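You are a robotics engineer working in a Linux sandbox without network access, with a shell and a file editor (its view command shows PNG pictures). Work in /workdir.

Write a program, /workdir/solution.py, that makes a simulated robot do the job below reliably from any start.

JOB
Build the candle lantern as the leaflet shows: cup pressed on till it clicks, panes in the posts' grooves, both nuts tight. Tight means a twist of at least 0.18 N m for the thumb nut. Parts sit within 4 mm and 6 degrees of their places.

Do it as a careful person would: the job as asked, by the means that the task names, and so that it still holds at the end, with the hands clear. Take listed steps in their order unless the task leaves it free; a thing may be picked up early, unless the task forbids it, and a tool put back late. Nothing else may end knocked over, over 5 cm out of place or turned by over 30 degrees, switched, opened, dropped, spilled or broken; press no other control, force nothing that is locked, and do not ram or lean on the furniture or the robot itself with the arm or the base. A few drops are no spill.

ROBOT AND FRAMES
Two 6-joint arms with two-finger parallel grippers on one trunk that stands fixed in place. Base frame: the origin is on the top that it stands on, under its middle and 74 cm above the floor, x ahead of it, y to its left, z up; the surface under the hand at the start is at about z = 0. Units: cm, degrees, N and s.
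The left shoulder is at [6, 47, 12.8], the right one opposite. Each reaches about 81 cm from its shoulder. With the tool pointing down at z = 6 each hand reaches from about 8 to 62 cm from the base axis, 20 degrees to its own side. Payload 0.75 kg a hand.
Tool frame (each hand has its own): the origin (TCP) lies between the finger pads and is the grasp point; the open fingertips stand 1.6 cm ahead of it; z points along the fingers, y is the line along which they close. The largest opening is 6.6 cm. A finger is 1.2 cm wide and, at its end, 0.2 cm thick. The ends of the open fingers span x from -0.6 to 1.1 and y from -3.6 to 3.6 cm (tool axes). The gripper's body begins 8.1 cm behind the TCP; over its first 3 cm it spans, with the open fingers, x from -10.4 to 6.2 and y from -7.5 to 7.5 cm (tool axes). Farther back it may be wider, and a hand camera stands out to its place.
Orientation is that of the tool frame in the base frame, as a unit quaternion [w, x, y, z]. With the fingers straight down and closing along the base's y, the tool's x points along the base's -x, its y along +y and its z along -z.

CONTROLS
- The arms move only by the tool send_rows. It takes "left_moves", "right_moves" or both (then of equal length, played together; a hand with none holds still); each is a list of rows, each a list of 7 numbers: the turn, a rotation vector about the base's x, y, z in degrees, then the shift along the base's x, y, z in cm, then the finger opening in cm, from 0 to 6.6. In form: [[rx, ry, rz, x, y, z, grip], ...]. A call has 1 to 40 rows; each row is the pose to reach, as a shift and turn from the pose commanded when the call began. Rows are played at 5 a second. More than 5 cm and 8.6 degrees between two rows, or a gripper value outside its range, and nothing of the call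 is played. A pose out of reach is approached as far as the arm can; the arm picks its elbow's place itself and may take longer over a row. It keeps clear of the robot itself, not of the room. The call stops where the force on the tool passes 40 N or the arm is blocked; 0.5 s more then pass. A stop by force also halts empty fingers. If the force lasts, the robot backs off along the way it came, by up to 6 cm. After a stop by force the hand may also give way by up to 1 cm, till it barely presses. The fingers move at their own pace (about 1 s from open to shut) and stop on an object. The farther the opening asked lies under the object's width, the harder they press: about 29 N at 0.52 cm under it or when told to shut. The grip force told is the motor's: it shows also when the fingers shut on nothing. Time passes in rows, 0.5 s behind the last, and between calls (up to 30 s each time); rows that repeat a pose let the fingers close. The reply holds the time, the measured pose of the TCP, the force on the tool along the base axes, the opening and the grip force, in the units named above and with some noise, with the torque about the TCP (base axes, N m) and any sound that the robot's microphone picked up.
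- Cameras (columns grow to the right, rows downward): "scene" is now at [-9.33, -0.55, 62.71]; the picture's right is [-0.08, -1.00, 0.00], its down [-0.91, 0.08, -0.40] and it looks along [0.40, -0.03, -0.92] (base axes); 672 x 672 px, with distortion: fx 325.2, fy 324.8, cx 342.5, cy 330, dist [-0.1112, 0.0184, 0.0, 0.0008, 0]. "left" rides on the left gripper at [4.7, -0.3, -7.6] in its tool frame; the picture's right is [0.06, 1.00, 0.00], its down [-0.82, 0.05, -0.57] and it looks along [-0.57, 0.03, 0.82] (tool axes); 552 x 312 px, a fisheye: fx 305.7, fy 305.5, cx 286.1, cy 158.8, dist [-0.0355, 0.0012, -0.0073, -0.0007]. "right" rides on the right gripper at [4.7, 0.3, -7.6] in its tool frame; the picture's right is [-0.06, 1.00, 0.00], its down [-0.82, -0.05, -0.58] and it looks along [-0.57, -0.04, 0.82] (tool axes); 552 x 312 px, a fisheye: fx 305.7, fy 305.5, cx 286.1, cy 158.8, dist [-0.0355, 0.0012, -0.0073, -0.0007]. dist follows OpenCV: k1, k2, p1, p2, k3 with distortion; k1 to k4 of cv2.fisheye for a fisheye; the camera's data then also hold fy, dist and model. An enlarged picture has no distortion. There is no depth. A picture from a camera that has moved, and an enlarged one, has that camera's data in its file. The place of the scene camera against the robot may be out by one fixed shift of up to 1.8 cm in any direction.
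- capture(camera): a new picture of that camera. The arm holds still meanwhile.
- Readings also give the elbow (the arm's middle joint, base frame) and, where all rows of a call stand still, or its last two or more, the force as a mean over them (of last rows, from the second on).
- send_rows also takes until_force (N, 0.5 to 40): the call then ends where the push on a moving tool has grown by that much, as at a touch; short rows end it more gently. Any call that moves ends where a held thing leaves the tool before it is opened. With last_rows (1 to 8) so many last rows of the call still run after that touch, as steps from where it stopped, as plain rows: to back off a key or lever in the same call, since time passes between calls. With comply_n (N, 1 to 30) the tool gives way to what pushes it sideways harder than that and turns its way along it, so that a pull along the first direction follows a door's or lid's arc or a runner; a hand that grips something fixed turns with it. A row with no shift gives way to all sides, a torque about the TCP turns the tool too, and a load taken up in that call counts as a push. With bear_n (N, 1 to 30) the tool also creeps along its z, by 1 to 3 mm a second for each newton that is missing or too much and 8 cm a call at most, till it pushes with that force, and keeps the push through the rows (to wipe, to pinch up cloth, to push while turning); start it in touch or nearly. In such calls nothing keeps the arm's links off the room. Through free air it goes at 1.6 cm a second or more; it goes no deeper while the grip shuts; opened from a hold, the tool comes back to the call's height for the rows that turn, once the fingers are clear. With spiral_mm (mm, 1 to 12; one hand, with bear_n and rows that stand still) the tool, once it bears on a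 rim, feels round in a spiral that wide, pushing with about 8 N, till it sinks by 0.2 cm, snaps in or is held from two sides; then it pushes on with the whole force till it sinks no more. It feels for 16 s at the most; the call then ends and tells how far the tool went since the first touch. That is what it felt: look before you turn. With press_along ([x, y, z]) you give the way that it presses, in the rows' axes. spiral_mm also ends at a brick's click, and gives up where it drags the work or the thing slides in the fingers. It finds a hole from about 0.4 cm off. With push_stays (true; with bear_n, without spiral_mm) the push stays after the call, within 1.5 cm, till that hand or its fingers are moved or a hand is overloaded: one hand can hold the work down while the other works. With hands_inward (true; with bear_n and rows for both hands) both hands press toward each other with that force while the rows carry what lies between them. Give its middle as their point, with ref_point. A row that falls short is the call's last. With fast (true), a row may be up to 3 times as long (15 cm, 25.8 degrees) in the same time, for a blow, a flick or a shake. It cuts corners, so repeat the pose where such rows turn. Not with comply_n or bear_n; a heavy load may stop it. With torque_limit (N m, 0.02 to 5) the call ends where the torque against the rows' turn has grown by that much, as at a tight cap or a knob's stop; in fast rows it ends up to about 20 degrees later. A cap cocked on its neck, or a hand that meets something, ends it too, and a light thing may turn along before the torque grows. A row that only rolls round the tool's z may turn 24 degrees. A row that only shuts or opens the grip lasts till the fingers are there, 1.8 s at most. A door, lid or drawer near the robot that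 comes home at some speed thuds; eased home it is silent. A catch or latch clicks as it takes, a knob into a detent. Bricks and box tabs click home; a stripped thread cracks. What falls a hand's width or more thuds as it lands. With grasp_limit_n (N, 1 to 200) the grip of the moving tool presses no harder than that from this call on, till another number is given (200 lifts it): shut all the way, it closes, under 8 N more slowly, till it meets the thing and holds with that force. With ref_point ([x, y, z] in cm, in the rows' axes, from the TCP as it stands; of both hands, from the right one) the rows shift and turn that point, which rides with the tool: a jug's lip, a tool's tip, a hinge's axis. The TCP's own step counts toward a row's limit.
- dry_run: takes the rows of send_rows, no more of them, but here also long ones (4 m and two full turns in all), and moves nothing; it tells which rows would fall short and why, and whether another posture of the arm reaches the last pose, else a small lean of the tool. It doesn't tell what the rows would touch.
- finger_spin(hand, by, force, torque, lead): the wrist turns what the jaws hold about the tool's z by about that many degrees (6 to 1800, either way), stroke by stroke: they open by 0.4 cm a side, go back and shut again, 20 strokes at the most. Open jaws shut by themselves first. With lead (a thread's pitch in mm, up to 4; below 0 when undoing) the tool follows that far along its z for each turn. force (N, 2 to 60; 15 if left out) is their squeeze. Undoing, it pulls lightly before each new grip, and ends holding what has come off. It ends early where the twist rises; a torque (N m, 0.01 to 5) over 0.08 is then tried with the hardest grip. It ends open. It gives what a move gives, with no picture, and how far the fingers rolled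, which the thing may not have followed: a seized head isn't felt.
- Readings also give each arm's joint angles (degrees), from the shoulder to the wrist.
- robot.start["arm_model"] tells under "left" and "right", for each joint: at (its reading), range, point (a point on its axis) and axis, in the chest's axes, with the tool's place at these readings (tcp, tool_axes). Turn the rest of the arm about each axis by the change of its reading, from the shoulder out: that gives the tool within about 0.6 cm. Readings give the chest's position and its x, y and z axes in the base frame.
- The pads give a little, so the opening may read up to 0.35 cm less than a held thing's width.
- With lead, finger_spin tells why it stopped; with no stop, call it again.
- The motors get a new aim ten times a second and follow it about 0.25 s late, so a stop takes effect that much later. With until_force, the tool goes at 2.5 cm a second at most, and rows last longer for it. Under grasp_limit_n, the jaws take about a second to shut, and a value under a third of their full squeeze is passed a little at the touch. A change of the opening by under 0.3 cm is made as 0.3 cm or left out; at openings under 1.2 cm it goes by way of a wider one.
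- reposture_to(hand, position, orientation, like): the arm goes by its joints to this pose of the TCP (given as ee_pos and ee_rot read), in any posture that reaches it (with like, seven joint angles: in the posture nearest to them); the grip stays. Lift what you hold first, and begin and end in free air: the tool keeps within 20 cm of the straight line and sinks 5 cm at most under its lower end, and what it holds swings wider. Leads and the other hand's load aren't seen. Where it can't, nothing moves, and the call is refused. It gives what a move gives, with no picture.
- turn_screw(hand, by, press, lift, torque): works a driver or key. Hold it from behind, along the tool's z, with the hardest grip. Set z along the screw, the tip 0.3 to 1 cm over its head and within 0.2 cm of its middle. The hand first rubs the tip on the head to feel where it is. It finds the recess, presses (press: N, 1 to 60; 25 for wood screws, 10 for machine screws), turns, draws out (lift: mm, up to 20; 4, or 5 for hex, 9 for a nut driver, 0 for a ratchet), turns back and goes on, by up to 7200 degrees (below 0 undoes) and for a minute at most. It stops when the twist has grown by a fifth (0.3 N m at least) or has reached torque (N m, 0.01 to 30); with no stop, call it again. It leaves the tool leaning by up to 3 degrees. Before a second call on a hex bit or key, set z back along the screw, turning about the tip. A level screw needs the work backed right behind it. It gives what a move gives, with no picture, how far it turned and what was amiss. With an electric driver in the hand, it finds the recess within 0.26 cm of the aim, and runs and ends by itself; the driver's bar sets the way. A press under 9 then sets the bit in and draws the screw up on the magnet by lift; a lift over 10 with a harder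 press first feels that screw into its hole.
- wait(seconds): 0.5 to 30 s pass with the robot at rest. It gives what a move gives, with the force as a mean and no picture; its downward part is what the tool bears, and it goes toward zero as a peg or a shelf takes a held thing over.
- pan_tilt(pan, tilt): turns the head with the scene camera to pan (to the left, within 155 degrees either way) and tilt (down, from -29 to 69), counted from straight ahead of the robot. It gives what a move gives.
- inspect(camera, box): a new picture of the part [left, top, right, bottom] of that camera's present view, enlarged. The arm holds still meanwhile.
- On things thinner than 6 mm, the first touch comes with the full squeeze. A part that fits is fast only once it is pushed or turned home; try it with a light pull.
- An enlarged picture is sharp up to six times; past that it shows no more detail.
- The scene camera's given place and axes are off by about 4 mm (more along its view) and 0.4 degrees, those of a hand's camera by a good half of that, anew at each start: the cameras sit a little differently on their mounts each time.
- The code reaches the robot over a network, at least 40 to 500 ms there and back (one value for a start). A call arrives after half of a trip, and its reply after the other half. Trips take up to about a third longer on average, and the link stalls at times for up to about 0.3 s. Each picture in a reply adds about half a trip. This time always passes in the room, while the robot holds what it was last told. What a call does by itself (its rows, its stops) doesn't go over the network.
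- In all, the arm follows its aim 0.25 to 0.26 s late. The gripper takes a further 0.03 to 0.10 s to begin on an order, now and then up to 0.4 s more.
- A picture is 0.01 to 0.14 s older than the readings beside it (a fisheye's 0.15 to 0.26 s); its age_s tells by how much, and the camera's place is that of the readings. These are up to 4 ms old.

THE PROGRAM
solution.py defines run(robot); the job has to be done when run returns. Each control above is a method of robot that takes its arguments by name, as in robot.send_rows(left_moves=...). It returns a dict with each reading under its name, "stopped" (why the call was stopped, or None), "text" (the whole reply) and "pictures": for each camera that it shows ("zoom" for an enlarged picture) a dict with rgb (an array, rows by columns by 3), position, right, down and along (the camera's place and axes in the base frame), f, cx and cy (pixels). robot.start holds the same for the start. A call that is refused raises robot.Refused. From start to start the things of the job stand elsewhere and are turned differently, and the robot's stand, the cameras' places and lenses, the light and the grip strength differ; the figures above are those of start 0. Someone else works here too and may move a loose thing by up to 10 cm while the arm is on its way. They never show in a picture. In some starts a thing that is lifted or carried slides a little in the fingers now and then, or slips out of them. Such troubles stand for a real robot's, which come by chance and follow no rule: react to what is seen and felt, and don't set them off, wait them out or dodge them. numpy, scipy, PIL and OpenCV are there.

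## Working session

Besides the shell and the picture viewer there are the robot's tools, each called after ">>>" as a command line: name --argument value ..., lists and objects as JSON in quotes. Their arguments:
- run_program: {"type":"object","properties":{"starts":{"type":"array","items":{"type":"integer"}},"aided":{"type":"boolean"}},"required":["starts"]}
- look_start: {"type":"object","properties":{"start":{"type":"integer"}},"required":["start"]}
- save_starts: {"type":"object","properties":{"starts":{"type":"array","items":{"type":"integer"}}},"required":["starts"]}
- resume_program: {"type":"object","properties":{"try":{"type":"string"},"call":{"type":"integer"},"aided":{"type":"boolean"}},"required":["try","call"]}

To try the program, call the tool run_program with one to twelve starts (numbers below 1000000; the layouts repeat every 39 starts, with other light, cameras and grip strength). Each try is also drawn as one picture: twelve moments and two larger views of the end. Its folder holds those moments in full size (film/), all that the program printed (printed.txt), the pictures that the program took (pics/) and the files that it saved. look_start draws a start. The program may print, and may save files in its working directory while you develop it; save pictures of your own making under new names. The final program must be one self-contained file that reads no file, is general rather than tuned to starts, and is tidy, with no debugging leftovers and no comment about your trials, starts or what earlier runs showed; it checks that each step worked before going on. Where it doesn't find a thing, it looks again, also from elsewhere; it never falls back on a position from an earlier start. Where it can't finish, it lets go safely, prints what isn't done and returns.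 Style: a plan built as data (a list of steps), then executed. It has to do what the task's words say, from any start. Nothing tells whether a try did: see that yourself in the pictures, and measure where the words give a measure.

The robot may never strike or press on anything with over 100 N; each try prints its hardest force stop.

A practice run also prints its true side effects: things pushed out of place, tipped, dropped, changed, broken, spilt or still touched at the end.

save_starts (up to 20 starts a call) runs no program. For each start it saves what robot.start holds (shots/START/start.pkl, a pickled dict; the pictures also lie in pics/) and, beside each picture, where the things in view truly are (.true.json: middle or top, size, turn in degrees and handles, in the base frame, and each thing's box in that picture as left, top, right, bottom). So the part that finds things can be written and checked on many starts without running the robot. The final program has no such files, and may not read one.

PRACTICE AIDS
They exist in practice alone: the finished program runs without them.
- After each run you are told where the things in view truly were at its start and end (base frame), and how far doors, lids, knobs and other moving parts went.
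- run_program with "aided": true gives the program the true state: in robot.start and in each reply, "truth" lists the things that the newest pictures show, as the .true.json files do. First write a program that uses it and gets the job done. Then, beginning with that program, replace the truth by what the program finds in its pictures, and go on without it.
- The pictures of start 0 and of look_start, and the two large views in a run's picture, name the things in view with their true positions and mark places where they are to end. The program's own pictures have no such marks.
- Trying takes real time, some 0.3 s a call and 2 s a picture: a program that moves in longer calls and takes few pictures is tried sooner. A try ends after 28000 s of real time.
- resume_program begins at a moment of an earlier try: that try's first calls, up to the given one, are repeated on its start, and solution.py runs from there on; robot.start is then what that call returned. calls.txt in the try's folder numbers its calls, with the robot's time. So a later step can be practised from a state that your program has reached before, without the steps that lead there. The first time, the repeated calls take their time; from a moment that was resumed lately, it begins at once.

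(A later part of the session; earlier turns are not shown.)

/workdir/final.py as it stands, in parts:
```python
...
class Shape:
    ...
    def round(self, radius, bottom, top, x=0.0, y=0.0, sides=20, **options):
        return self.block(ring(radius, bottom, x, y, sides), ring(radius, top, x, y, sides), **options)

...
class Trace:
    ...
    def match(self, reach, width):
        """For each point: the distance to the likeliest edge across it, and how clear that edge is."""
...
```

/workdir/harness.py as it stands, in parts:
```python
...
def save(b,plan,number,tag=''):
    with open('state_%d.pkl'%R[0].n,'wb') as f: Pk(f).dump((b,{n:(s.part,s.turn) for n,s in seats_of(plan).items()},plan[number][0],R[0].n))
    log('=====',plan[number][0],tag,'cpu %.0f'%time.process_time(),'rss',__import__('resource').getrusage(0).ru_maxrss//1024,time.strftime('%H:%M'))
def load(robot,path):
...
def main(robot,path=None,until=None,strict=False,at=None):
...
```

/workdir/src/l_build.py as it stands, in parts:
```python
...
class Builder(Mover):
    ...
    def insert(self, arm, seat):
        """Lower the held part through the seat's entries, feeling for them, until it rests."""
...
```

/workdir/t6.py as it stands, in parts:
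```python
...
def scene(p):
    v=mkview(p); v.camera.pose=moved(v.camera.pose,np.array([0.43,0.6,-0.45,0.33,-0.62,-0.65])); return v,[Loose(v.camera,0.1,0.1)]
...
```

```bash
cd /workdir && sed -n 140,180p src/h_sight.py; echo ------; sed -n 115,168p src/k_move.py; ls runs/089_start207/pics | head -40; tail -40 runs/089_start207/calls.txt | cut -c1-150
```

```text
        for lean in leans:
            ranked = []
            for score, frame in self.guesses(view, bodies, lean):
                turns = 0 if lean else round((yaw_of(before) - yaw_of(frame)) / part.kind.period)
                part.pose = frame @ flat(0, 0, turns * part.kind.period)
                quality = Fit([view], bodies, [on_table(part, 0.8, 3 + lean / 15)], self.screens()).search(800, 2).quality()
                if quality > 0.42:
                    log(part.name, lean, round(score, 2), round(quality, 2), part.place[:2], yaw_of(part.pose).round())
                    ranked.append((quality + score / 2, part.pose))
                if quality > 0.8:
                    break
            for _, part.pose in sorted(ranked, key=lambda item: -item[0])[:4 if lean % 180 else 2]:
                if part.kind.stock:
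                    pitch = part.kind.stock[1][1][:3, 3] - part.kind.stock[0][1][:3, 3]
                    places = [part.pose @ pose(slots * pitch) for slots in (0, -1, 1, -2, 2)]
                    self.likeliest([view], bodies, places, lambda: on_table(part, 0.4, 1.5))
                if part.kind in LARGE:
                    return True
                close = self.view(arm, outline_points(bodies))
                quality = Fit([close], bodies, [on_table(part, 0.4, 1.5 + lean / 15)], self.screens()).search().quality()
                log('   close', part.name, lean, round(quality, 2), part.place[:2])
                if quality > self.GOOD:
                    found.append((quality, part.pose))
                if quality > 0.8:
                    break
        part.pose = max(found, key=lambda item: item[0], default=(0, before))[1]
        return bool(found)

    def still_there(self, view, bodies):
        """Whether a view bears out a part where it stood, or hides it."""
        loose = on_table(bodies[0], 0.3, 1.0)
        fit = Fit([view], bodies, [loose], self.screens()).search(500, 2)
        shown = np.mean(view.shows(outline_points(bodies), set(self.screens()) - set(bodies)))
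        log('still', bodies[0].name, round(fit.quality(), 2), round(shown, 2), loose.strain()[:2] * 0.3)
        if shown < 0.5 or length(loose.strain()) < 1:
            loose.undo()
        return shown < 0.5 or fit.quality() > 0.45

    def find_head(self, anchors):
        """Correct the scene camera's height and lean by how the large things stand on the table."""
        views = [self.view(None, outline_points([anchor])) for anchor in anchors]
------
        self.close_on(arm, part, grip)

    def close_on(self, arm, part, grip):
        """Shut the fingers on a part, and lift it."""
        kind, rig = part.kind, self.rig
        rig.grip([arm], 0.0)
        if not kind.width_in(grip) * 0.7 - 0.12 < arm.width < kind.width_in(grip) + 0.3:
            raise Trouble(f"the fingers missed the {part.name}")
        del arm.failed[-1:]
        lift, held_at = self.lift_for(part), pose(kind.point)
        slack = offset(inv(arm.hand.pose) @ part.pose @ grip @ held_at, held_at) * [1, 0, 1, 0, 1, 0]
        part.grip, part.home, part.askew = grip, (part.parent, part.local), False
        part.parent, arm.held = arm.hand, part
        part.local = moved(held_at, slack) @ inv(held_at) @ inv(grip)
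        rig.slide(arm, shifted(arm.hand.pose, lift * Z), 0.8)

    def in_hand(self, arm, slack=1.0):
        """The held part, as loose as the fingers leave it; their pads keep a pane flat."""
        part = arm.held
        pivot, across = apply(inv(part.local), part.kind.point), min(slack, 0.6) if part.kind is GLASS else slack
        return Loose(part, (0.15 * slack, 0.04 * across, 0.15 * slack), (0.4 * across, 1.5 * slack, 0.4 * across), pivot,
                     arm.hand.pose[:3, :3])

    def sunk(self, part):
        """How far a held part has slid down from where it was gripped."""
        return (apply(inv(part.local), part.kind.point) - apply(part.grip, part.kind.point))[2]

    def look_in_hand(self, arm):
        """Find how the held part lies in the fingers, where it may have slid down, swung or sagged."""
        part, pivot = arm.held, pose(arm.held.kind.point)
        points, first, down = outline_points([part]), part.local, -part.pose[2, :3]
        views = [self.sight.view(arm), self.sight.view(None, np.r_[points, points - part.kind.overlap * Z])]
        places = [first @ pose(drop * down) for drop in np.arange(0, part.kind.overlap, 0.9) - self.sunk(part)]
        quality = self.sight.likeliest(views, [part], places, lambda: self.in_hand(arm, 2.5))
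        best = part.local
        for swing in [angle * side * axis for angle in (9, 18) for axis in (Y, X * 0.7) for side in (1, -1)]:
            if quality > 0.66:
                break
            places = [pivot @ pose(axes=rot(swing)) @ inv(pivot) @ best @ pose(drop * down) for drop in (0, 1.2, -1.2)]
            quality = self.sight.likeliest(views, [part], [part.local, *places], lambda: self.in_hand(arm, 2.5))
        log('INHAND', part.name, 'sunk %.2f' % self.sunk(part), offset(part.local, first), round(quality, 2))
        if quality < 0.4:
            part.local = first
            raise Trouble(f"the {part.name} is not to be seen in the fingers")

    def bring(self, arm, goal):
        """Take the held part near a goal, with room under it in case it slides, and look how it lies."""
        part, sag = arm.held, arm.held.kind.overlap - self.sunk(arm.held) - 0.8
        self.park(self.other(arm))
        inward = unit((arm.linkage.shoulder - goal[:3, 3]) * [1, 1, 0])
        for room in (max(sag, 1.5), 0.0):
            space = self.space(arm, sag=room)
            postures = (arm.linkage.solve(shifted(goal, aside * inward + rise * Z) @ inv(part.local))
                        for aside in range(0, 21, 4) for rise in (room + 1.5, room + 0.5, room / 2, 0.0))
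000_left.json
000_left.png
000_right.json
000_right.png
000_scene.json
000_scene.png
002_left.json
002_left.png
003_right.json
003_right.png
006_scene.json
006_scene.png
007_scene.json
007_scene.png
008_zoom.json
008_zoom.png
009_zoom.json
009_zoom.png
011_zoom.json
011_zoom.png
012_zoom.json
012_zoom.png
013_zoom.json
013_zoom.png
014_zoom.json
014_zoom.png
015_zoom.json
015_zoom.png
016_zoom.json
016_zoom.png
017_zoom.json
017_zoom.png
018_zoom.json
018_zoom.png
019_zoom.json
019_zoom.png
020_zoom.json
020_zoom.png
023_left.json
023_left.png
626 946.7 s capture
627 946.8 s inspect
628 949.3 s send_rows
629 950.7 s send_rows
630 950.8 s capture
631 950.8 s inspect
632 953.0 s send_rows
633 954.4 s send_rows
634 955.8 s send_rows
635 957.1 s send_rows
636 958.5 s send_rows
637 959.9 s send_rows
638 961.2 s send_rows
639 962.6 s send_rows
640 965.0 s send_rows
641 965.0 s capture
642 965.1 s inspect
643 967.6 s send_rows
644 969.0 s send_rows
645 974.0 s send_rows
646 974.0 s capture
647 975.8 s send_rows
648 975.9 s inspect
649 976.8 s capture
650 977.3 s inspect
651 978.2 s capture
652 978.7 s inspect
653 979.7 s capture
654 980.2 s inspect
655 981.1 s capture
656 981.6 s inspect
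657 982.5 s capture
658 983.0 s inspect
659 984.0 s capture
660 984.4 s inspect
661 985.3 s capture
662 985.8 s inspect
663 986.8 s capture
664 987.3 s inspect
665 988.2 s capture
```

```bash
cd /workdir && cat > sol_map.py <<'E'
import sys; sys.path.insert(0,'/workdir')
def run(robot):
    import harness as H
    H.cv2.setNumThreads(1); H.LIMIT[:]=1750,5
    b=H.main(robot,until='put the candle')
E
cp sol_map.py solution.py; sed -n 330,620p src/l_build.py
```

```text
        return length(miss[:3]) < 0.35 and length(miss[3:5] if part.kind.round else miss[3:]) < 5

    # ------------------------------------------------------------ screwing

    def roll_room(self, seat):
        """The nearer of the hands that have room to turn a nut, with the widest roll that it has there."""
        place = apply(self.base.pose @ seat.frame, 2.2 * Z)
        for arm in sorted(self.arms, key=lambda arm: seat.stretch(arm, self.base.pose)):
            space, bearing = self.space(arm, [seat.part, *self.rig.bodies()], opening=AJAR), bearing_of(arm, place)
            joints = arm.linkage.solve(pose(place, hand_down(bearing)))
            if joints is None:
                continue
            rolls = np.arange(-160, 161, 5)
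            room = np.array([space.clearance(joints + roll * np.eye(6)[5]) for roll in rolls])
            for span in (80, 70, 60, 50, 40):
                least = np.lib.stride_tricks.sliding_window_view(room, span // 5 + 1).min(1)
                if least.max() > 0.2:
                    return Swing(arm, bearing - rolls[least.argmax()] - span / 2 - yaw_of(self.base.pose), span)
        raise Trouble(f"no hand has room to turn the {seat.name}")

    def nut_grip(self, seat, roll=0.0, inset=0.0):
        """The tool at a nut, which lies inset along the pads from the axis of the roll."""
        heading = yaw_of(self.base.pose) + seat.swing.heading
        return pose(seat.part.place + 2.0 * Z + inset * rot(heading * Z) @ X, hand_down(heading - roll))

    def reach_nut(self, seat):
        """Bring the open fingers round a nut; gives the arm and its roll."""
        seat.swing = seat.swing or self.roll_room(seat)
        arm = seat.swing.arm
        if length(arm.hand.place - self.nut_grip(seat)[:3, 3]) > 0.7:
            self.back_off(arm)
            arm.opening = AJAR
            self.hover(arm, [NUT.clear_of(self.nut_grip(seat), 1.5)])
            self.look_at_work(arm, seat.part, 1.0)
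            self.rig.slide(arm, NUT.clear_of(self.nut_grip(seat), 0.5))
            self.rig.settle(arm, NUT.clear_of(self.nut_grip(seat), 0.5), within=0.12)
            if self.rig.creep(arm, self.nut_grip(seat), step=0.5) > 0.4:
                raise Trouble(f"the fingers do not get round the {seat.name}")
        return arm, seat.swing.span

    def wind_up(self, arm, seat, inset, sense=1):
        """Centre the open fingers on a nut, at the start of their roll."""
        tool, arm.opening = self.nut_grip(seat, -sense * seat.swing.span / 2, inset), AJAR
        self.rig.slide(arm, tool, 4.0)
        self.rig.settle(arm, tool)
        self.rig.ease(arm)

    def gap_under(self, seat):
        return apply(inv(self.deck.pose), seat.part.place)[2] - FRAME - FOOT

    def spin(self, seat, strokes):
        """Turn a nut by some quick strokes, down or, below 0, up."""
        (arm, span), sense = self.reach_nut(seat), np.sign(strokes)
        step = sense * span / 4
        stroke = [(0, 0.0), *[(step, 0.0)] * 4, (0, 0.0), (0, AJAR), *[(-step, AJAR)] * 4]
        self.wind_up(arm, seat, PAD / 3, sense)
        for count in ((abs(strokes) + 1) // 2, abs(strokes) // 2):
            if self.rig.roll(arm, stroke * count + [(0, AJAR)] * 2):
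                raise Trouble(f"the {seat.name} does not turn freely")
        rise = min(-strokes * PITCH * span / 360, max(THREAD - self.gap_under(seat), 0))
        seat.part.local = shifted(seat.part.local, rise * Z)
        self.look_at_work(arm, seat.part, 0.7)

    def run_down(self, seat):
        """Run a nut down till it is just short of the strap."""
        advance = PITCH * self.reach_nut(seat)[1] / 360
        for _ in range(12):
            strokes = min(6, round((self.gap_under(seat) - SHORT) / advance))
            log('screw', seat.name, round(self.gap_under(seat), 2), seat.swing.span)
            if strokes < 2:
                return
            self.spin(seat, strokes)
        raise Trouble(f"the {seat.name} does not run down")

    def run_up(self, seat):
        """Undo a nut till it is near the end of its thread, and then by four more turns."""
        beyond = 0
        for _ in range(16):
            self.spin(seat, -6)
            log('unscrew', seat.name, round(self.gap_under(seat), 2), seat.swing.span)
            beyond += 6 * seat.swing.span * (self.gap_under(seat) > THREAD - 0.28)
            if beyond >= 4 * 360:
                return
        raise Trouble(f"the {seat.name} does not come off")

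    def twist(self, arm, span, limit):
        """A stroke in steps, till the nut resists a twist of limit or slides off the pads.

        Gives the twist after each step, and whether the nut has stayed between the pads.
        """
        felt, rolled, held = [0.0], 0, True
        while rolled < span and felt[-1] < limit and held:
            step = min(10 if felt[-1] > limit - 0.06 else 20, span - rolled)
            if self.rig.roll(arm, [(0, 0.0), (step, 0.0), (0, 0.0), (0, 0.0)]):
                raise Trouble("the fingers lose the nut")
            rolled, held = rolled + step, arm.width > NUT.width - 0.27
            felt.append(arm.moment[2])
        log('   twist', limit, rolled, np.array(felt[1:]), 'w', arm.width)
        self.rig.roll(arm, [(0, AJAR), *[(-rolled / 4, AJAR)] * 4, (0, AJAR), (0, AJAR)])
        return felt[1:], held

    def screw_home(self, seat):
        """Tighten a nut; gives whether it was tight already."""
        (arm, span), peaks = self.reach_nut(seat), []
        for stroke in range(14):
            self.wind_up(arm, seat, PAD)
            felt, held = self.twist(arm, span, FIRM if stroke else TIGHT)
            if not stroke and max(felt[:2]) >= TIGHT:
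                return True
            seat.part.local = shifted(seat.part.local, -np.clip(self.gap_under(seat), 0, PITCH * span / 360) * Z)
            peaks.append(max(felt))
            if stroke % 4 == 3 or not held:
                self.look_at_work(arm, seat.part, 0.7 if held else 2.0)
            if peaks[-1] >= FIRM or sum(peak >= TIGHT for peak in peaks) == 3:
                return False
        raise Trouble(f"the {seat.name} does not get tight")

    def tighten(self, seats):
        """Tighten the nuts by turns, as each eases the other, till both are found to be tight already."""
        in_a_row = 0
        for seat in seats * 6:
            in_a_row = in_a_row + 1 if self.screw_home(seat) else 0
            if in_a_row >= len(seats) and all(self.sits(seat, seat.part, screwed=True) for seat in seats):
                return
        raise Trouble("the nuts do not stay tight")

    # ------------------------------------------------------------ trouble, and the end

    def back_off(self, arm):
        """Draw a hand out of the work: an empty one along its fingers, a full one upward."""
        if arm.held and arm.width < arm.held.kind.width_in(arm.held.grip) * 0.5:
            self.forget(arm.held)
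            arm.held.attach(None)
            arm.held = None
        if not arm.held and arm.opening < arm.width + 0.3 and arm.opening < WIDE:
            self.rig.grip([arm], min(arm.width + 1.0, WIDE))
        for _ in range(10):
            way = Z if arm.held else -arm.hand.pose[:3, 2]
            path = arm.line(shifted(arm.hand.pose, 2 * way))
            if path is None or self.space(arm).clearance(arm.joints) > 1.2:
                break
            self.rig.withdraw(arm, path)

    def look_below(self, part):
        """Look whether a part that has left the fingers has dropped back into its rack, or on into its seat."""
        (parent, local), (_, seat, taken), lost_at = part.home, self.under_way, part.pose
        places = [(parent, parent.pose @ local)] if parent else []
        if taken is part and length((self.pose_of(seat) - lost_at)[:2, 3]) < 4:
            places += [(self.base, self.pose_of(seat) @ pose(rise * Z)) for rise in (THREAD * seat.thread, *seat.entries)]
        for part.parent, part.pose in places:
            if self.sight.measure(None, [self.sight.view(None, outline_points([part]))], [part], [Loose(part, 0.1, 1.5)]):
                self.things.append(part)
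                return
        part.parent, part.pose = None, lost_at

    def put_back(self, arm):
        """Put the held part into its rack, if it has one, or else on the table."""
        part, (parent, local) = arm.held, arm.held.home
        if part.rack:
            parent, local = part.rack, inv(part.rack.pose) @ Righter(self, part, arm).best_slot(part.grip)
            depth = parent.kind.height - apply(local, part.shape.cloud)[:, 2].min()
            self.insert(arm, Seat("slot", part.kind, local, [depth], rack=parent))
        else:
            self.lower(arm, self.spot_for(arm) if parent else local)
        self.release(arm, part.rack)

    def beside(self, part):
        """The nearest of the loose parts that stand close by a part, or None."""
        gaps = {other: gap(part.shape, part.pose, other.shape, other.pose)
                for other in self.parts() if movable(other) and not other.fallen()}
        return min((other for other in gaps if gaps[other] < 2.5), key=gaps.get, default=None)

    def stand_up(self, part):
        """Right a fallen part; a post or a pane goes back into its rack."""
        for _ in range(10):
            part.pose, way = Righter.best_way(self, part)
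            log('STAND', part.name, fmt(part.pose), *((way.arm.side, round(way.cost, 1), fmt(way.goal), 'tilt', 180 - lean_of(part.pose @ way.grip).round()) if way else ()))
            if way:
                self.pick(way)
                if part.rack and lean_of(way.goal) < 5:
                    self.put_back(way.arm)
                else:
                    self.put_down(way.arm, way.goal)
            elif part.kind is GLASS:
                Raiser(self, part).go_on()
            elif neighbour := self.beside(part):
                self.shift(neighbour, self.glazier())
            else:
                self.doubt(part)
                break
            if not part.fallen():
                return
        raise Trouble(f"there is no way to stand the {part.name} up")

    def vacate(self, seat):
        seat.part = None
        self.filled.remove(seat)

    def take_off(self, part):
        """Take a part off the lantern, into its rack or onto the table."""
        for seat in [seat for seat in self.filled if seat.part is part]:
            if seat.thread:
                self.run_up(seat)
            self.vacate(seat)
        for arm in self.arms:
            self.back_off(arm)
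        if not part.rack:
            return self.shift(part, self.glazier())
        way = cheapest(self.way(part, slot) for slot in Righter(self, part, self.left).goals(None, 0))
        if not way:
            raise Trouble(f"there is no way to take the {part.name} out")
        self.pick(way)
        self.put_back(way.arm)

    def tidy_up(self, kind):
        """Find what has been dropped or knocked over, and right it; take off what belongs on after a kind of part."""
        for part in self.missing():
            if part.lost and part.kind.holds:
                self.hunt(part)
        for later in ORDER[:ORDER.index(kind):-1]:
            for part in self.parts(later):
                if part.parent is self.base:
                    self.take_off(part)
        for part in sorted(filter(Part.fallen, self.parts()), key=lambda part: -apply(part.pose, part.shape.bounds[0])[2]):
            self.stand_up(part)

    def regroup(self, afresh):
        """Draw the hands back and look round; a held part is put back to start afresh, or if it has no seat to go to."""
        for seat in self.filled:
            seat.swing = None
        for arm in self.arms:
            self.back_off(arm)
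        self.park(*[arm for arm in self.arms if not arm.held])
        for part in self.missing():
            if part.home:
                self.look_below(part)
        if self.sight.table is not None:
            self.look_round()
        for arm in self.arms:
            if arm.held and (afresh or arm.held not in self.under_way):
                self.put_back(arm)

    def locate(self, seat, part, overview):
        """Look from close by for a part in or over its seat; gives whether it is there."""
        first, seated = part.local, inv(self.base.pose) @ self.pose_of(seat)
        for roll in (0, 70, -70):
            arm, view = self.peer(apply(part.pose, part.shape.bounds[0]), roll)
            places = [first, *[seated @ pose(height * Z) for height in (0, *seat.entries)]]
            for shift, turn, least in ((0.15, 1.5, self.sight.GOOD), (0.9, 6, 0.55)):
                self.sight.likeliest([view, overview], [part], places, lambda: anyhow(part, shift, turn))
                if self.sight.measure(arm, [view, overview], [part], [anyhow(part, 0.2, 2)], least):
                    return True
                part.local = first
        return False

    def audit(self):
        """Take the hands away, if they are empty, and see that the parts on the base are still where they were put."""
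        parts, (_, last_seat, last) = self.family(self.base), self.under_way
        if self.base not in self.things or len(parts) == 1 or any(arm.held for arm in self.arms):
            return
        for arm in self.arms:
            self.back_off(arm)
        self.park()
        view, loose = self.sight.view(None, outline_points(parts)), [on_table(self.base, 0.3, 1), *self.shaky(parts)]
        fit = Fit([view], parts, loose, self.sight.screens()).search()
        log('AUDIT', *['%s %.2f/%d' % (part.name, fit.quality(part), fit.seen[part]) for part in parts])
        for item in loose:
            item.undo()
        doubted = [seat for seat in self.filled if fit.seen[seat.part] > 25 and fit.quality(seat.part) < 0.35]
        for seat, part in [(seat, seat.part) for seat in doubted] + [(last_seat, last)] * (last in parts):
            if not self.locate(seat, part, view):
                self.doubt(part)
        gone = [seat for seat in doubted if seat.part not in self.parts() or not self.sits(seat, seat.part)]
        for seat in gone:
            self.vacate(seat)
            self.under_way = None, None, None
        self.park()
        if gone:
            raise Setback("out of its seat: " + ", ".join(seat.name for seat in gone))

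    def give_up(self):
        """Put what is held back where it was taken from, and take the hands away."""
        self.regroup(True)
        self.park()
```

>>> run_program --starts '[207]'

```text
start 207: the program ran to its end; ended at 142 s after 87 calls; force stops 0; side effects: none; picture: runs/090_start207/film.png
truly, at the start (base frame, cm): lantern base middle [45.1, 6.5, 9.5], turned 92.0 degrees; beeswax candle middle [31.2, 6.3, 3.5], turned 87.0 degrees; corner post middle [47.5, 45.4, 8.5], turned -90.0 degrees; glass pane middle [45.5, -9.4, 7.0], turned 0.0 degrees; corner post middle [47.5, 39.8, 8.5], turned 0.0 degrees; glass pane middle [45.5, -14.4, 7.0], turned 0.0 degrees; corner post middle [47.5, 34.2, 8.5], turned -90.0 degrees; glass pane middle [45.5, -19.6, 7.0], turned 0.0 degrees; corner post middle [47.5, 28.6, 8.5], turned 180.0 degrees; glass pane middle [45.5, -24.4, 7.0], turned 0.0 degrees; top frame middle [32.8, 35.4, 0.8], turned 81.0 degrees; copper hood middle [26.6, -1.8, 2.8], turned -171.0 degrees; strap handle middle [54.6, -21.1, 3.8], turned -95.0 degrees; candle cup middle [30.5, 17.9, 1.7], turned -3.0 degrees; thumb nut middle [32.5, -26.1, 0.8], turned -161.0 degrees; thumb nut middle [16.2, -24.7, 0.8], turned 143.0 degrees
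truly, at the end (base frame, cm): lantern base middle [45.1, 6.6, 9.5], turned 92.0 degrees; beeswax candle middle [31.2, 6.3, 3.5], turned 87.0 degrees; corner post middle [47.5, 45.4, 8.5], turned -90.0 degrees; glass pane middle [45.5, -9.4, 7.0], turned 0.0 degrees; corner post middle [47.5, 39.8, 8.5], turned 0.0 degrees; glass pane middle [45.5, -14.4, 7.0], turned 0.0 degrees; corner post middle [47.5, 34.2, 8.5], turned -90.0 degrees; glass pane middle [45.5, -19.6, 7.0], turned 0.0 degrees; corner post middle [47.5, 28.6, 8.5], turned 180.0 degrees; glass pane middle [45.5, -24.4, 7.0], turned 0.0 degrees; top frame middle [32.8, 35.4, 0.8], turned 81.0 degrees; copper hood middle [26.6, -1.8, 2.8], turned -171.0 degrees; strap handle middle [54.6, -21.1, 3.8], turned -95.0 degrees; candle cup middle [45.1, 6.6, 3.9], turned 1.0 degrees; thumb nut middle [32.5, -26.1, 0.8], turned -161.0 degrees; thumb nut middle [16.2, -24.7, 0.8], turned 143.0 degrees
```

```bash
cd /workdir && cp final.py solution.py && grep -n -i "strap" runs/090_start207/log.txt | head -60; grep -n "=====" runs/090_start207/log.txt
```

```text
17:[11 6s] strap 0 0.7 0.55 [68.35 -5.67] -6.0
18:[12 6s]    close strap 0 0.49 [68.05 -4.77]
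57:[45 83s] strap 0 0.64 0.42 [70.53 -7.55] -3.0
58:[46 83s]    close strap 0 0.02 [70.61 -6.71]
59:[48 88s] strap 0 0.65 0.56 [ 54.67 -20.68] 85.0
60:[49 88s]    close strap 0 0.58 [ 54.63 -20.7 ]
67:[49 88s]    map strap (54.63 -20.70 0.00 y85.4 l0.0)
1:[0 0s] ===== clear the view  cpu 1 rss 102 02:58
2:[5 6s] ===== find the parts  cpu 1 rss 145 02:58
34:[18 6s] ===== learn the arms' errors  cpu 9 rss 214 02:58
47:[43 78s] ===== find the hidden parts  cpu 12 rss 214 02:59
61:[49 88s] ===== press the cup on  cpu 14 rss 214 02:59
95:[87 141s] ===== put the candle in  cpu 17 rss 214 03:00
```

```bash
cd /workdir && python3 - <<'E'
from PIL import Image
import json,numpy as np
for r in ('089_start207','090_start207'):
    import os
    print(r,[f for f in sorted(os.listdir('runs/'+r+'/pics')) if f.endswith('png')][:34])
ims=[Image.open('runs/089_start207/pics/%s.png'%n).resize((400,400)) for n in ('006_scene','007_scene','008_zoom','009_zoom','011_zoom','012_zoom','013_zoom','014_zoom','015_zoom','016_zoom','017_zoom','018_zoom')]
W=Image.new('RGB',(1600,1200))
for k,i in enumerate(ims): W.paste(i,(400*(k%4),400*(k//4)))
W.save('o.jpg')
E
head -60 runs/089_start207/calls.txt | tr '\n' ';'
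```

```text
089_start207 ['000_left.png', '000_right.png', '000_scene.png', '002_left.png', '003_right.png', '006_scene.png', '007_scene.png', '008_zoom.png', '009_zoom.png', '011_zoom.png', '012_zoom.png', '013_zoom.png', '014_zoom.png', '015_zoom.png', '016_zoom.png', '017_zoom.png', '018_zoom.png', '019_zoom.png', '020_zoom.png', '023_left.png', '025_left.png', '028_left.png', '030_left.png', '033_left.png', '035_left.png', '039_right.png', '042_right.png', '045_right.png', '047_right.png', '050_right.png', '052_right.png', '056_left.png', '060_left.png', '069_left.png']
090_start207 ['000_left.png', '000_right.png', '000_scene.png', '002_left.png', '003_right.png', '006_scene.png', '007_scene.png', '008_zoom.png', '009_zoom.png', '010_zoom.png', '011_zoom.png', '012_zoom.png', '014_zoom.png', '015_zoom.png', '016_zoom.png', '017_zoom.png', '018_zoom.png', '019_zoom.png', '020_zoom.png', '023_left.png', '025_left.png', '028_left.png', '030_left.png', '033_left.png', '035_left.png', '039_right.png', '042_right.png', '045_right.png', '047_right.png', '050_right.png', '052_right.png', '055_scene.png', '056_zoom.png', '058_right.png']
1 4.2 s send_rows;2 4.3 s capture;3 4.5 s capture;4 5.9 s pan_tilt;5 6.0 s capture;6 6.0 s capture;7 11.0 s inspect;8 11.1 s inspect;9 11.2 s inspect;10 11.3 s inspect;11 12.1 s inspect;12 13.2 s inspect;13 13.8 s inspect;14 14.2 s inspect;15 14.6 s inspect;16 15.1 s inspect;17 15.6 s inspect;18 15.8 s inspect;19 19.8 s send_rows;20 19.9 s capture;21 23.8 s send_rows;22 23.8 s capture;23 30.0 s send_rows;24 30.1 s capture;25 33.9 s send_rows;26 33.9 s capture;27 40.7 s send_rows;28 40.8 s capture;29 44.8 s send_rows;30 44.8 s capture;31 49.6 s send_rows;32 54.4 s send_rows;33 54.5 s capture;34 58.7 s send_rows;35 58.7 s capture;36 65.2 s send_rows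;37 65.2 s capture;38 69.1 s send_rows;39 69.1 s capture;40 74.9 s send_rows;41 75.0 s capture;42 79.2 s send_rows;43 79.3 s capture;44 83.9 s send_rows;45 88.0 s send_rows;46 88.0 s capture;47 89.9 s send_rows;48 91.3 s send_rows;49 91.3 s capture;50 93.1 s send_rows;51 94.5 s send_rows;52 95.8 s send_rows;53 97.2 s send_rows;54 99.2 s send_rows;55 104.1 s send_rows;56 104.1 s capture;57 104.2 s inspect;58 107.8 s send_rows;59 107.9 s capture;60 108.0 s inspect;
```

View /workdir/o.jpg

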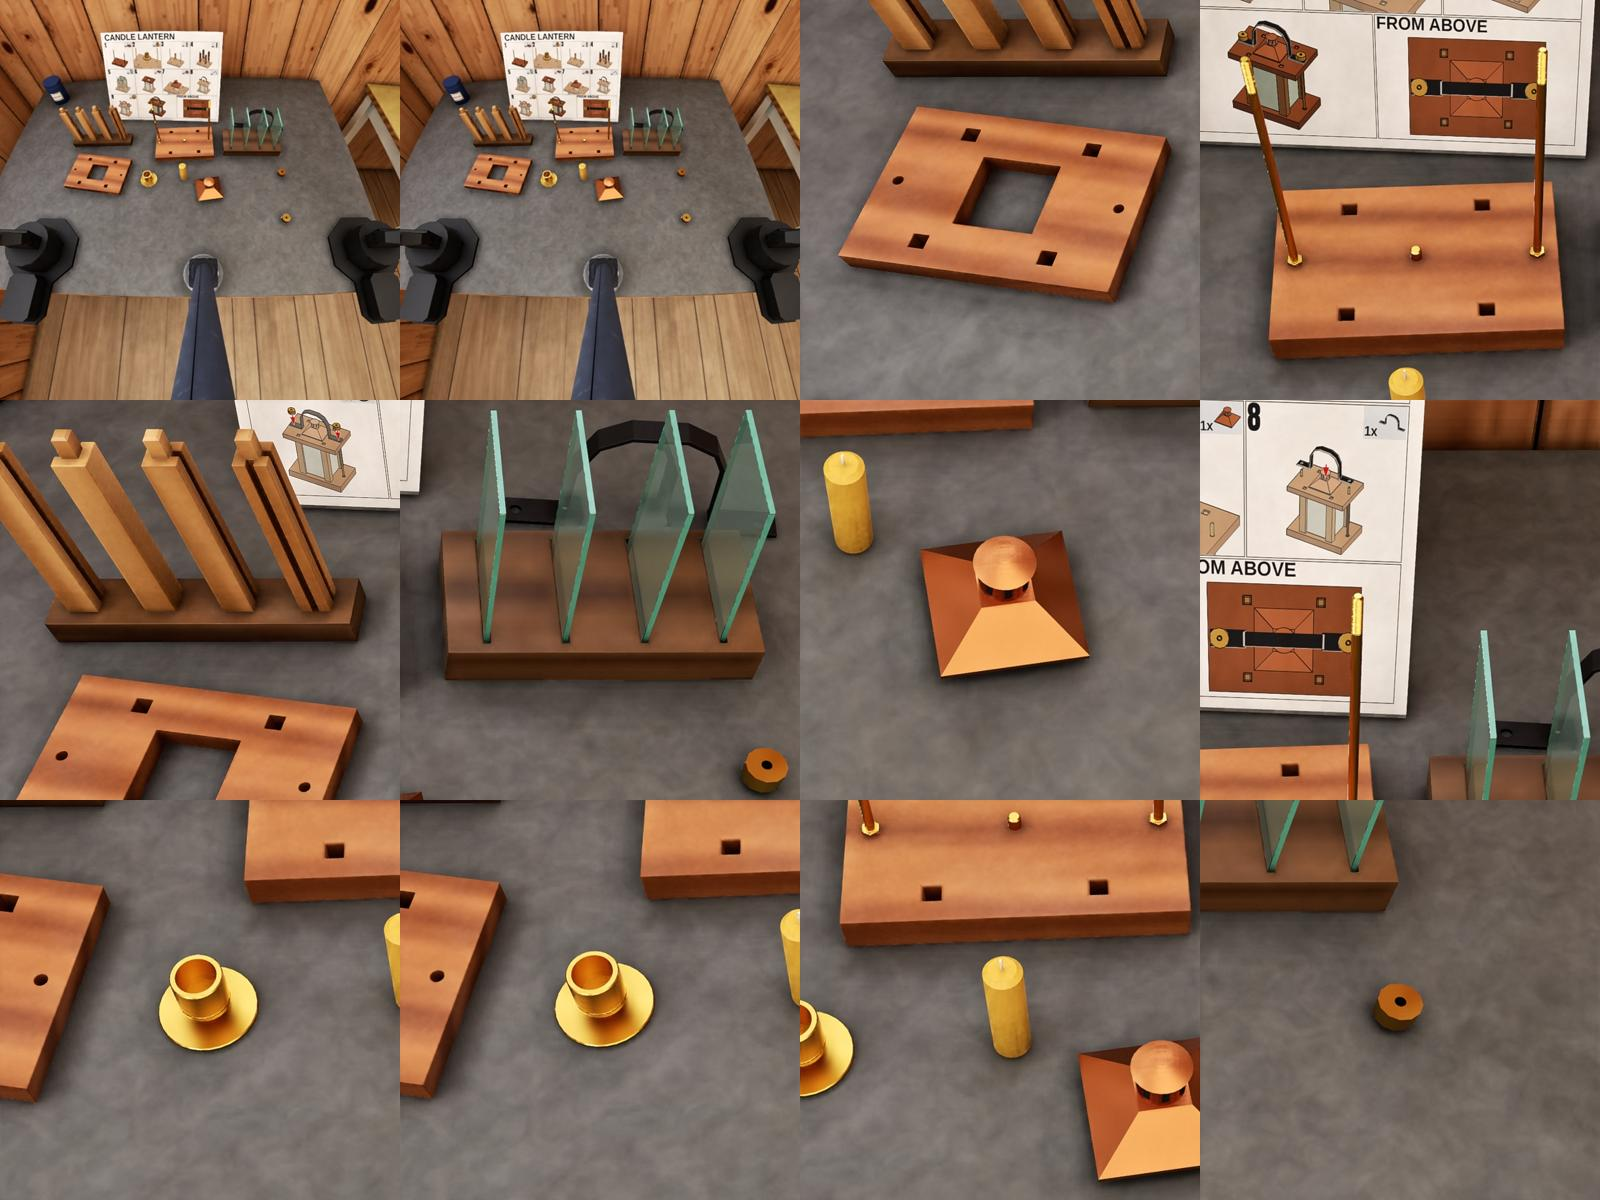

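```bash
cd /workdir && python3 - <<'E'
import json,re,glob,numpy as np
L=json.load(open('layouts.json'))
print(type(L), list(L.keys())[:3] if isinstance(L,dict) else len(L))
x=L['0'] if isinstance(L,dict) else L[0]
print(str(x)[:900])
E
ls runs | grep -c . ; ls runs/*/log.txt | wc -l; sed -n 1,60p src/e_kin.py
```

```text
<class 'dict'> ['0', '1', '2']
[{'name': 'lantern base', 'centre': [28.5, 0.4, 9.5], 'size': [20.0, 13.6, 19.0], 'yaw': 5.0, 'tilt': 0, 'foot_top_z': [0.0, 19.0], 'box': [170, -115, 353, 182]}, {'name': 'beeswax candle', 'centre': [12.0, 5.4, 3.5], 'size': [2.1, 2.0, 7.0], 'yaw': -111.0, 'tilt': 0, 'foot_top_z': [0.0, 7.0], 'box': [315, -155, 363, -117]}, {'name': 'corner post', 'centre': [37.5, 35.4, 8.5], 'size': [2.2, 2.2, 16.0], 'yaw': -90.0, 'tilt': 0, 'foot_top_z': [0.5, 16.5], 'box': [497, 106, 553, 156]}, {'name': 'glass pane', 'centre': [35.5, -19.4, 7.0], 'size': [8.3, 0.3, 12.9], 'yaw': 0.0, 'tilt': 1, 'foot_top_z': [0.5, 13.4], 'box': [35, 30, 116, 126]}, {'name': 'corner post', 'centre': [37.5, 29.8, 8.5], 'size': [2.2, 2.2, 16.0], 'yaw': 0.0, 'tilt': 0, 'foot_top_z': [0.5, 16.5], 'box': [470, 100, 533, 155]}, {'name': 'glass pane', 'centre': [35.5, -24.4, 7.0], 'size': [8.3, 0.3, 12.9], 'yaw': 0.0, 'tilt
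219
177


# ---------------------------------------------------------------- an arm's geometry

def quaternion_pose(place, quaternion):
    return pose(place, Rotation.from_quat(np.roll(quaternion, -1)).as_matrix())


class Linkage:
    """Waist, shoulder, elbow, forearm roll, wrist and tool roll, with the errors of their readings."""

    STRETCH = 59.0  # farthest that the wrist is taken from the shoulder
    STIFFNESS = np.array([0.75, 4.6, 4.0, 0.17, 0.65, 0.17])  # N m for each degree that an aim leads its joint
    DRIFT = np.r_[[0.06] * 3, [0.15] * 3]  # what the model of the errors leaves unexplained

    def __init__(self, start, side):
        model, used = start["arm_model"][side], [0, 1, 3, 4, 5, 6]
        points = np.array(model["point"]) + start["chest position"]
        mirror = np.sign(model["axis"][0][2])
        self.signs = np.array([mirror, 1, 1, mirror, 1, mirror])
        self.used = used
        self.limits = np.array(model["range"])[used]
        self.shoulder = points[1]
        upper = points[3] - points[1]
        self.lengths = length(np.array([upper, points[5] - points[3], model["tcp"] - np.array(model["point"][5])]))
        outward = np.cross(model["axis"][1], Z)
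        self.bend = np.degrees(np.arctan2(upper @ outward, upper[2])) - model["at"][1]
        # errors: six joint zeros, four sags, the shoulder's pose, the tool's pose, the drift
        self.errors = np.zeros(28)
        self.doubt = np.diag(np.r_[1.0, 1.0, 1.0, 2.5, 2.5, 3.5, [0.6] * 4, 1.0, 1.0, 0.2, [0.5] * 3,
                                   [0.06] * 3, [0.4] * 3, self.DRIFT]**2)
        self.last_look, self.middle = None, (None, None)

    def chain(self, joints):
        """The tool's pose, and a point on each joint's axis and that axis."""
        waist = rot(joints[0] * Z)
        elbow = self.shoulder + waist @ rot((joints[1] + self.bend) * Y)[:, 2] * self.lengths[0]
        forearm = waist @ rot((joints[1] + joints[2]) * Y)
        wrist = elbow + forearm[:, 2] * self.lengths[1]
        rolled = forearm @ rot(joints[3] * Z)
        tool = rolled @ rot(joints[4] * Y) @ rot(joints[5] * Z)
        points = np.array([self.shoulder, self.shoulder, elbow, wrist, wrist, wrist])
        axes = np.array([Z, waist[:, 1], waist[:, 1], forearm[:, 2], rolled[:, 1], tool[:, 2]])
        return pose(wrist + tool[:, 2] * self.lengths[2], tool), points, axes

    def told(self, joints):
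        """The pose that the robot reports at these joint angles."""
        return self.chain(joints)[0]

    def limb_poses(self, joints):
        """Poses of the upper arm and the forearm, with z along them."""
        _, points, axes = self.chain(joints)
        ways = unit(np.diff(points[1:4], axis=0))
        return [pose(point, np.c_[np.cross(axes[1], way), axes[1], way]) for point, way in zip(points[1:3], ways)]

    def rows_for(self, start, end, stride):
        """How many rows the way between two postures takes."""
        steps = [self.jacobian(joints) @ (end - start) for joints in (start, (start + end) / 2, end)]
        return int(max(max(length(step[:3]), length(step[3:]) / 2) for step in steps) / stride) + 1
```

```bash
cd /workdir && sed -n 60,152p src/e_kin.py | grep -n -A12 "def stretch"; python3 - <<'E'
import json,re,glob,numpy as np,os
N={'lantern base':'base','beeswax candle':'candle','top frame':'top frame','copper hood':'hood','strap handle':'strap','candle cup':'cup','thumb nut':'nut'}
# farthest part from nearer shoulder
far={}
for d in glob.glob('shots/*'):
    for f in glob.glob(d+'/pics/*scene.true.json'):
        T=json.load(open(f))
        T=T if isinstance(T,list) else T.get('things',T)
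        for t in T:
            if t['name'] in N:
                c=t['centre']; r=min(np.hypot(c[0]-6,c[1]-s) for s in (47,-47))
                far.setdefault(t['name'],[]).append((round(r,1),c[0],c[1],os.path.basename(d)))
for k,v in far.items(): print(k,len(v),sorted(v)[-2:], 'xmax',max(x[1] for x in v))
# close qualities
rows=[]
for f in sorted(glob.glob('runs/0[789]*/log.txt')):
    tf=f.replace('log.txt','truth.txt')
    if not os.path.exists(tf): continue
    tr={}
    for l in open(tf):
        n,items=json.loads(l)
        if n<60:
            for it in items: tr.setdefault(N.get(it[0],it[0]),[]).append(it[1][:2])
    for l in open(f):
        m=re.match(r'\[(\d+) \d+s\]\s+close (.+?) (\d+) ([\d.]+) \[\s*([-\d.]+)\s+([-\d.]+)\s*\]',l)
        if m and int(m[1])<60 and m[2] in tr:
            p=np.array([float(m[5]),float(m[6])]); d=min(np.hypot(*(p-q)) for q in np.array(tr[m[2]]))
            rows.append((m[2],float(m[4]),round(d,1),tuple(p),f.split('/')[1]))
for k in set(r[0] for r in rows):
    t=sorted(r[1] for r in rows if r[0]==k and r[2]<3); fl=sorted((r for r in rows if r[0]==k and r[2]>=3),key=lambda r:-r[1])
    print(k,'true n',len(t),'lowest',t[:12]); print('    false',len(fl),[(r[1],r[2],r[3]) for r in fl[:8]])
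E
```

```text
72:    def stretch(self, points):
73-        """How far the wrist is from the shoulder when the fingers point straight down at points near the middle."""
74-        key = self.errors.tobytes()
75-        if key != self.middle[0]:
76-            joints = np.array([-75 * np.sign(self.shoulder[1]), 45, 30, 0, 105, 0])
77-            real = self.real(joints)
78-            self.middle = key, self.chain(joints)[1][3] - real[:3, 3] + (real[:3, 2] + Z) * self.lengths[2]
79-        return length(points + self.middle[1] - self.shoulder)
80-
81-    def span(self, joints):
82-        return length(self.chain(joints)[1][3] - self.shoulder)
83-
84-    def sharpen(self, joints, reported):
lantern base 39 [(np.float64(59.7), 46.0, -2.7, '11'), (np.float64(60.2), 46.4, 2.4, '14')] xmax 46.4
beeswax candle 39 [(np.float64(51.8), 30.3, 1.3, '35'), (np.float64(52.9), 32.2, -1.1, '24')] xmax 47.4
top frame 39 [(np.float64(29.2), 32.8, 35.4, '12'), (np.float64(32.8), 35.2, 32.0, '27')] xmax 35.2
copper hood 39 [(np.float64(56.0), 48.7, 10.7, '32'), (np.float64(59.4), 49.3, 6.3, '38')] xmax 49.3
strap handle 39 [(np.float64(54.4), 50.1, -15.1, '21'), (np.float64(55.1), 54.6, -21.1, '12')] xmax 55.8
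candle cup 39 [(np.float64(61.1), 55.4, 11.0, '3'), (np.float64(61.2), 48.4, 2.8, '10')] xmax 55.4
thumb nut 78 [(np.float64(63.7), 50.4, -1.3, '9'), (np.float64(64.4), 55.3, 5.6, '7')] xmax 62.8
strap true n 36 lowest [0.56, 0.56, 0.58, 0.58, 0.6, 0.61, 0.62, 0.63, 0.63, 0.64, 0.64, 0.64]
    false 3 [(0.33, np.float64(21.4), (np.float64(70.57), np.float64(-6.91))), (0.31, np.float64(19.0), (np.float64(67.28), np.float64(-6.93))), (0.23, np.float64(74.2), (np.float64(69.53), np.float64(47.41)))]
hood true n 36 lowest [0.79, 0.81, 0.81, 0.82, 0.83, 0.83, 0.83, 0.83, 0.84, 0.84, 0.84, 0.85]
    false 0 []
cup true n 78 lowest [0.23, 0.25, 0.36, 0.42, 0.46, 0.63, 0.63, 0.66, 0.66, 0.67, 0.67, 0.67]
    false 1 [(0.16, np.float64(28.4), (np.float64(23.92), np.float64(1.1)))]
nut true n 71 lowest [0.56, 0.6, 0.61, 0.61, 0.72, 0.73, 0.77, 0.78, 0.78, 0.81, 0.82, 0.82]
    false 0 []
candle true n 36 lowest [0.46, 0.51, 0.72, 0.73, 0.73, 0.74, 0.75, 0.76, 0.76, 0.77, 0.77, 0.79]
    false 6 [(0.39, np.float64(92.2), (np.float64(36.92), np.float64(70.66))), (0.38, np.float64(91.2), (np.float64(34.89), np.float64(69.48))), (0.36, np.float64(91.0), (np.float64(36.17), np.float64(69.42))), (0.35, np.float64(90.6), (np.float64(35.24), np.float64(68.84))), (0.32, np.float64(4.4), (np.float64(50.65), np.float64(-17.88))), (0.29, np.float64(39.3), (np.float64(49.9), np.float64(-60.09)))]
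```

```bash
cd /workdir && cp -r src src_bak12 && grep -n -A32 "^class Part" src/c_parts.py; grep -n "\.lost\|beside(" src/*.py; cat upgrade.py; grep -n "=====" runs/082_start168/log.txt | tail -12; ls runs/082_start168/*.pkl | tr '\n' ' '
```

```text
210:class Part(Body):
211-    def __init__(self, kind, frame=np.eye(4), rack=None):
212-        super().__init__(kind.name, kind.shape, frame, rack)
213-        self.kind, self.rack = kind, rack
214-        self.grip, self.home = None, None     # how it was last taken, and from where (parent and pose on it)
215-        self.lost, self.askew = False, False  # whether it has ever gone missing; whether it may lie on other things
216-
217-    def fallen(self):
218-        return lean_of(self.pose) > 30 or bool(self.rack and not self.parent)
src/c_parts.py:215:        self.lost, self.askew = False, False  # whether it has ever gone missing; whether it may lie on other things
src/j_job.py:38:        part.lost = True
src/j_job.py:98:            leans = part.kind.leans if part.lost else (0,)
src/k_move.py:87:            if part.lost and (part.rack or part.fallen()):
src/l_build.py:496:    def beside(self, part):
src/l_build.py:515:            elif neighbour := self.beside(part):
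src/l_build.py:547:            if part.lost and part.kind.holds:
b.deck,b.base,b.post_rack,b.pane_rack=b.kit[:4]
if not b.under_way or len(b.under_way)==2: b.under_way=None,None,None

for a in b.arms:
    if not hasattr(a,'failed'): a.failed=[]

if b.sight.table is not None and b.sight.table.ndim==3: b.sight.table=ConvexHull(b.sight.table[:,0]).equations
for p in b.kit:
    if not hasattr(p,'rack'):
        p.rack={CORNER_POST:b.post_rack,GLASS:b.pane_rack}.get(p.kind); p.lost=bool(p.home and p.parent is None); p.askew=p.lost
if not hasattr(b,'filled'):
    b.filled=[s for p in b.seated for s in seats_of(plan).values() if s.part is p]
255:[662 1078s] ===== check the panes  cpu 70 rss 233 10:56
257:[667 1090s] ===== put the top frame on  cpu 71 rss 233 10:56
270:[711 1160s] ===== put the hood in  cpu 75 rss 233 10:58
281:[745 1217s] ===== put the strap on  cpu 79 rss 233 10:59
293:[787 1280s] ===== check the top  cpu 83 rss 233 11:01
295:[791 1290s] ===== set nut 1 on its rod  cpu 83 rss 233 11:01
306:[826 1342s] ===== set nut 2 on its rod  cpu 88 rss 233 11:02
317:[857 1393s] ===== run nut 1 down  cpu 92 rss 233 11:03
330:[908 1541s] ===== run nut 2 down  cpu 100 rss 233 11:09
341:[949 1673s] ===== check the nuts  cpu 105 rss 233 11:13
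343:[956 1689s] ===== tighten the nuts  cpu 106 rss 233 11:13
360:[1078 1907s] ===== check the lantern  cpu 112 rss 233 11:20
runs/082_start168/state_0.pkl runs/082_start168/state_1078.pkl runs/082_start168/state_135.pkl runs/082_start168/state_18.pkl runs/082_start168/state_205.pkl runs/082_start168/state_239.pkl runs/082_start168/state_276.pkl runs/082_start168/state_315.pkl runs/082_start168/state_319.pkl runs/082_start168/state_43.pkl runs/082_start168/state_477.pkl runs/082_start168/state_49.pkl runs/082_start168/state_5.pkl runs/082_start168/state_533.pkl runs/082_start168/state_590.pkl runs/082_start168/state_662.pkl runs/082_start168/state_667.pkl runs/082_start168/state_711.pkl runs/082_start168/state_745.pkl runs/082_start168/state_787.pkl runs/082_start168/state_791.pkl runs/082_start168/state_826.pkl runs/082_start168/state_857.pkl runs/082_start168/state_908.pkl runs/082_start168/state_949.pkl runs/082_start168/state_956.pkl runs/082_start168/state_96.pkl 
```

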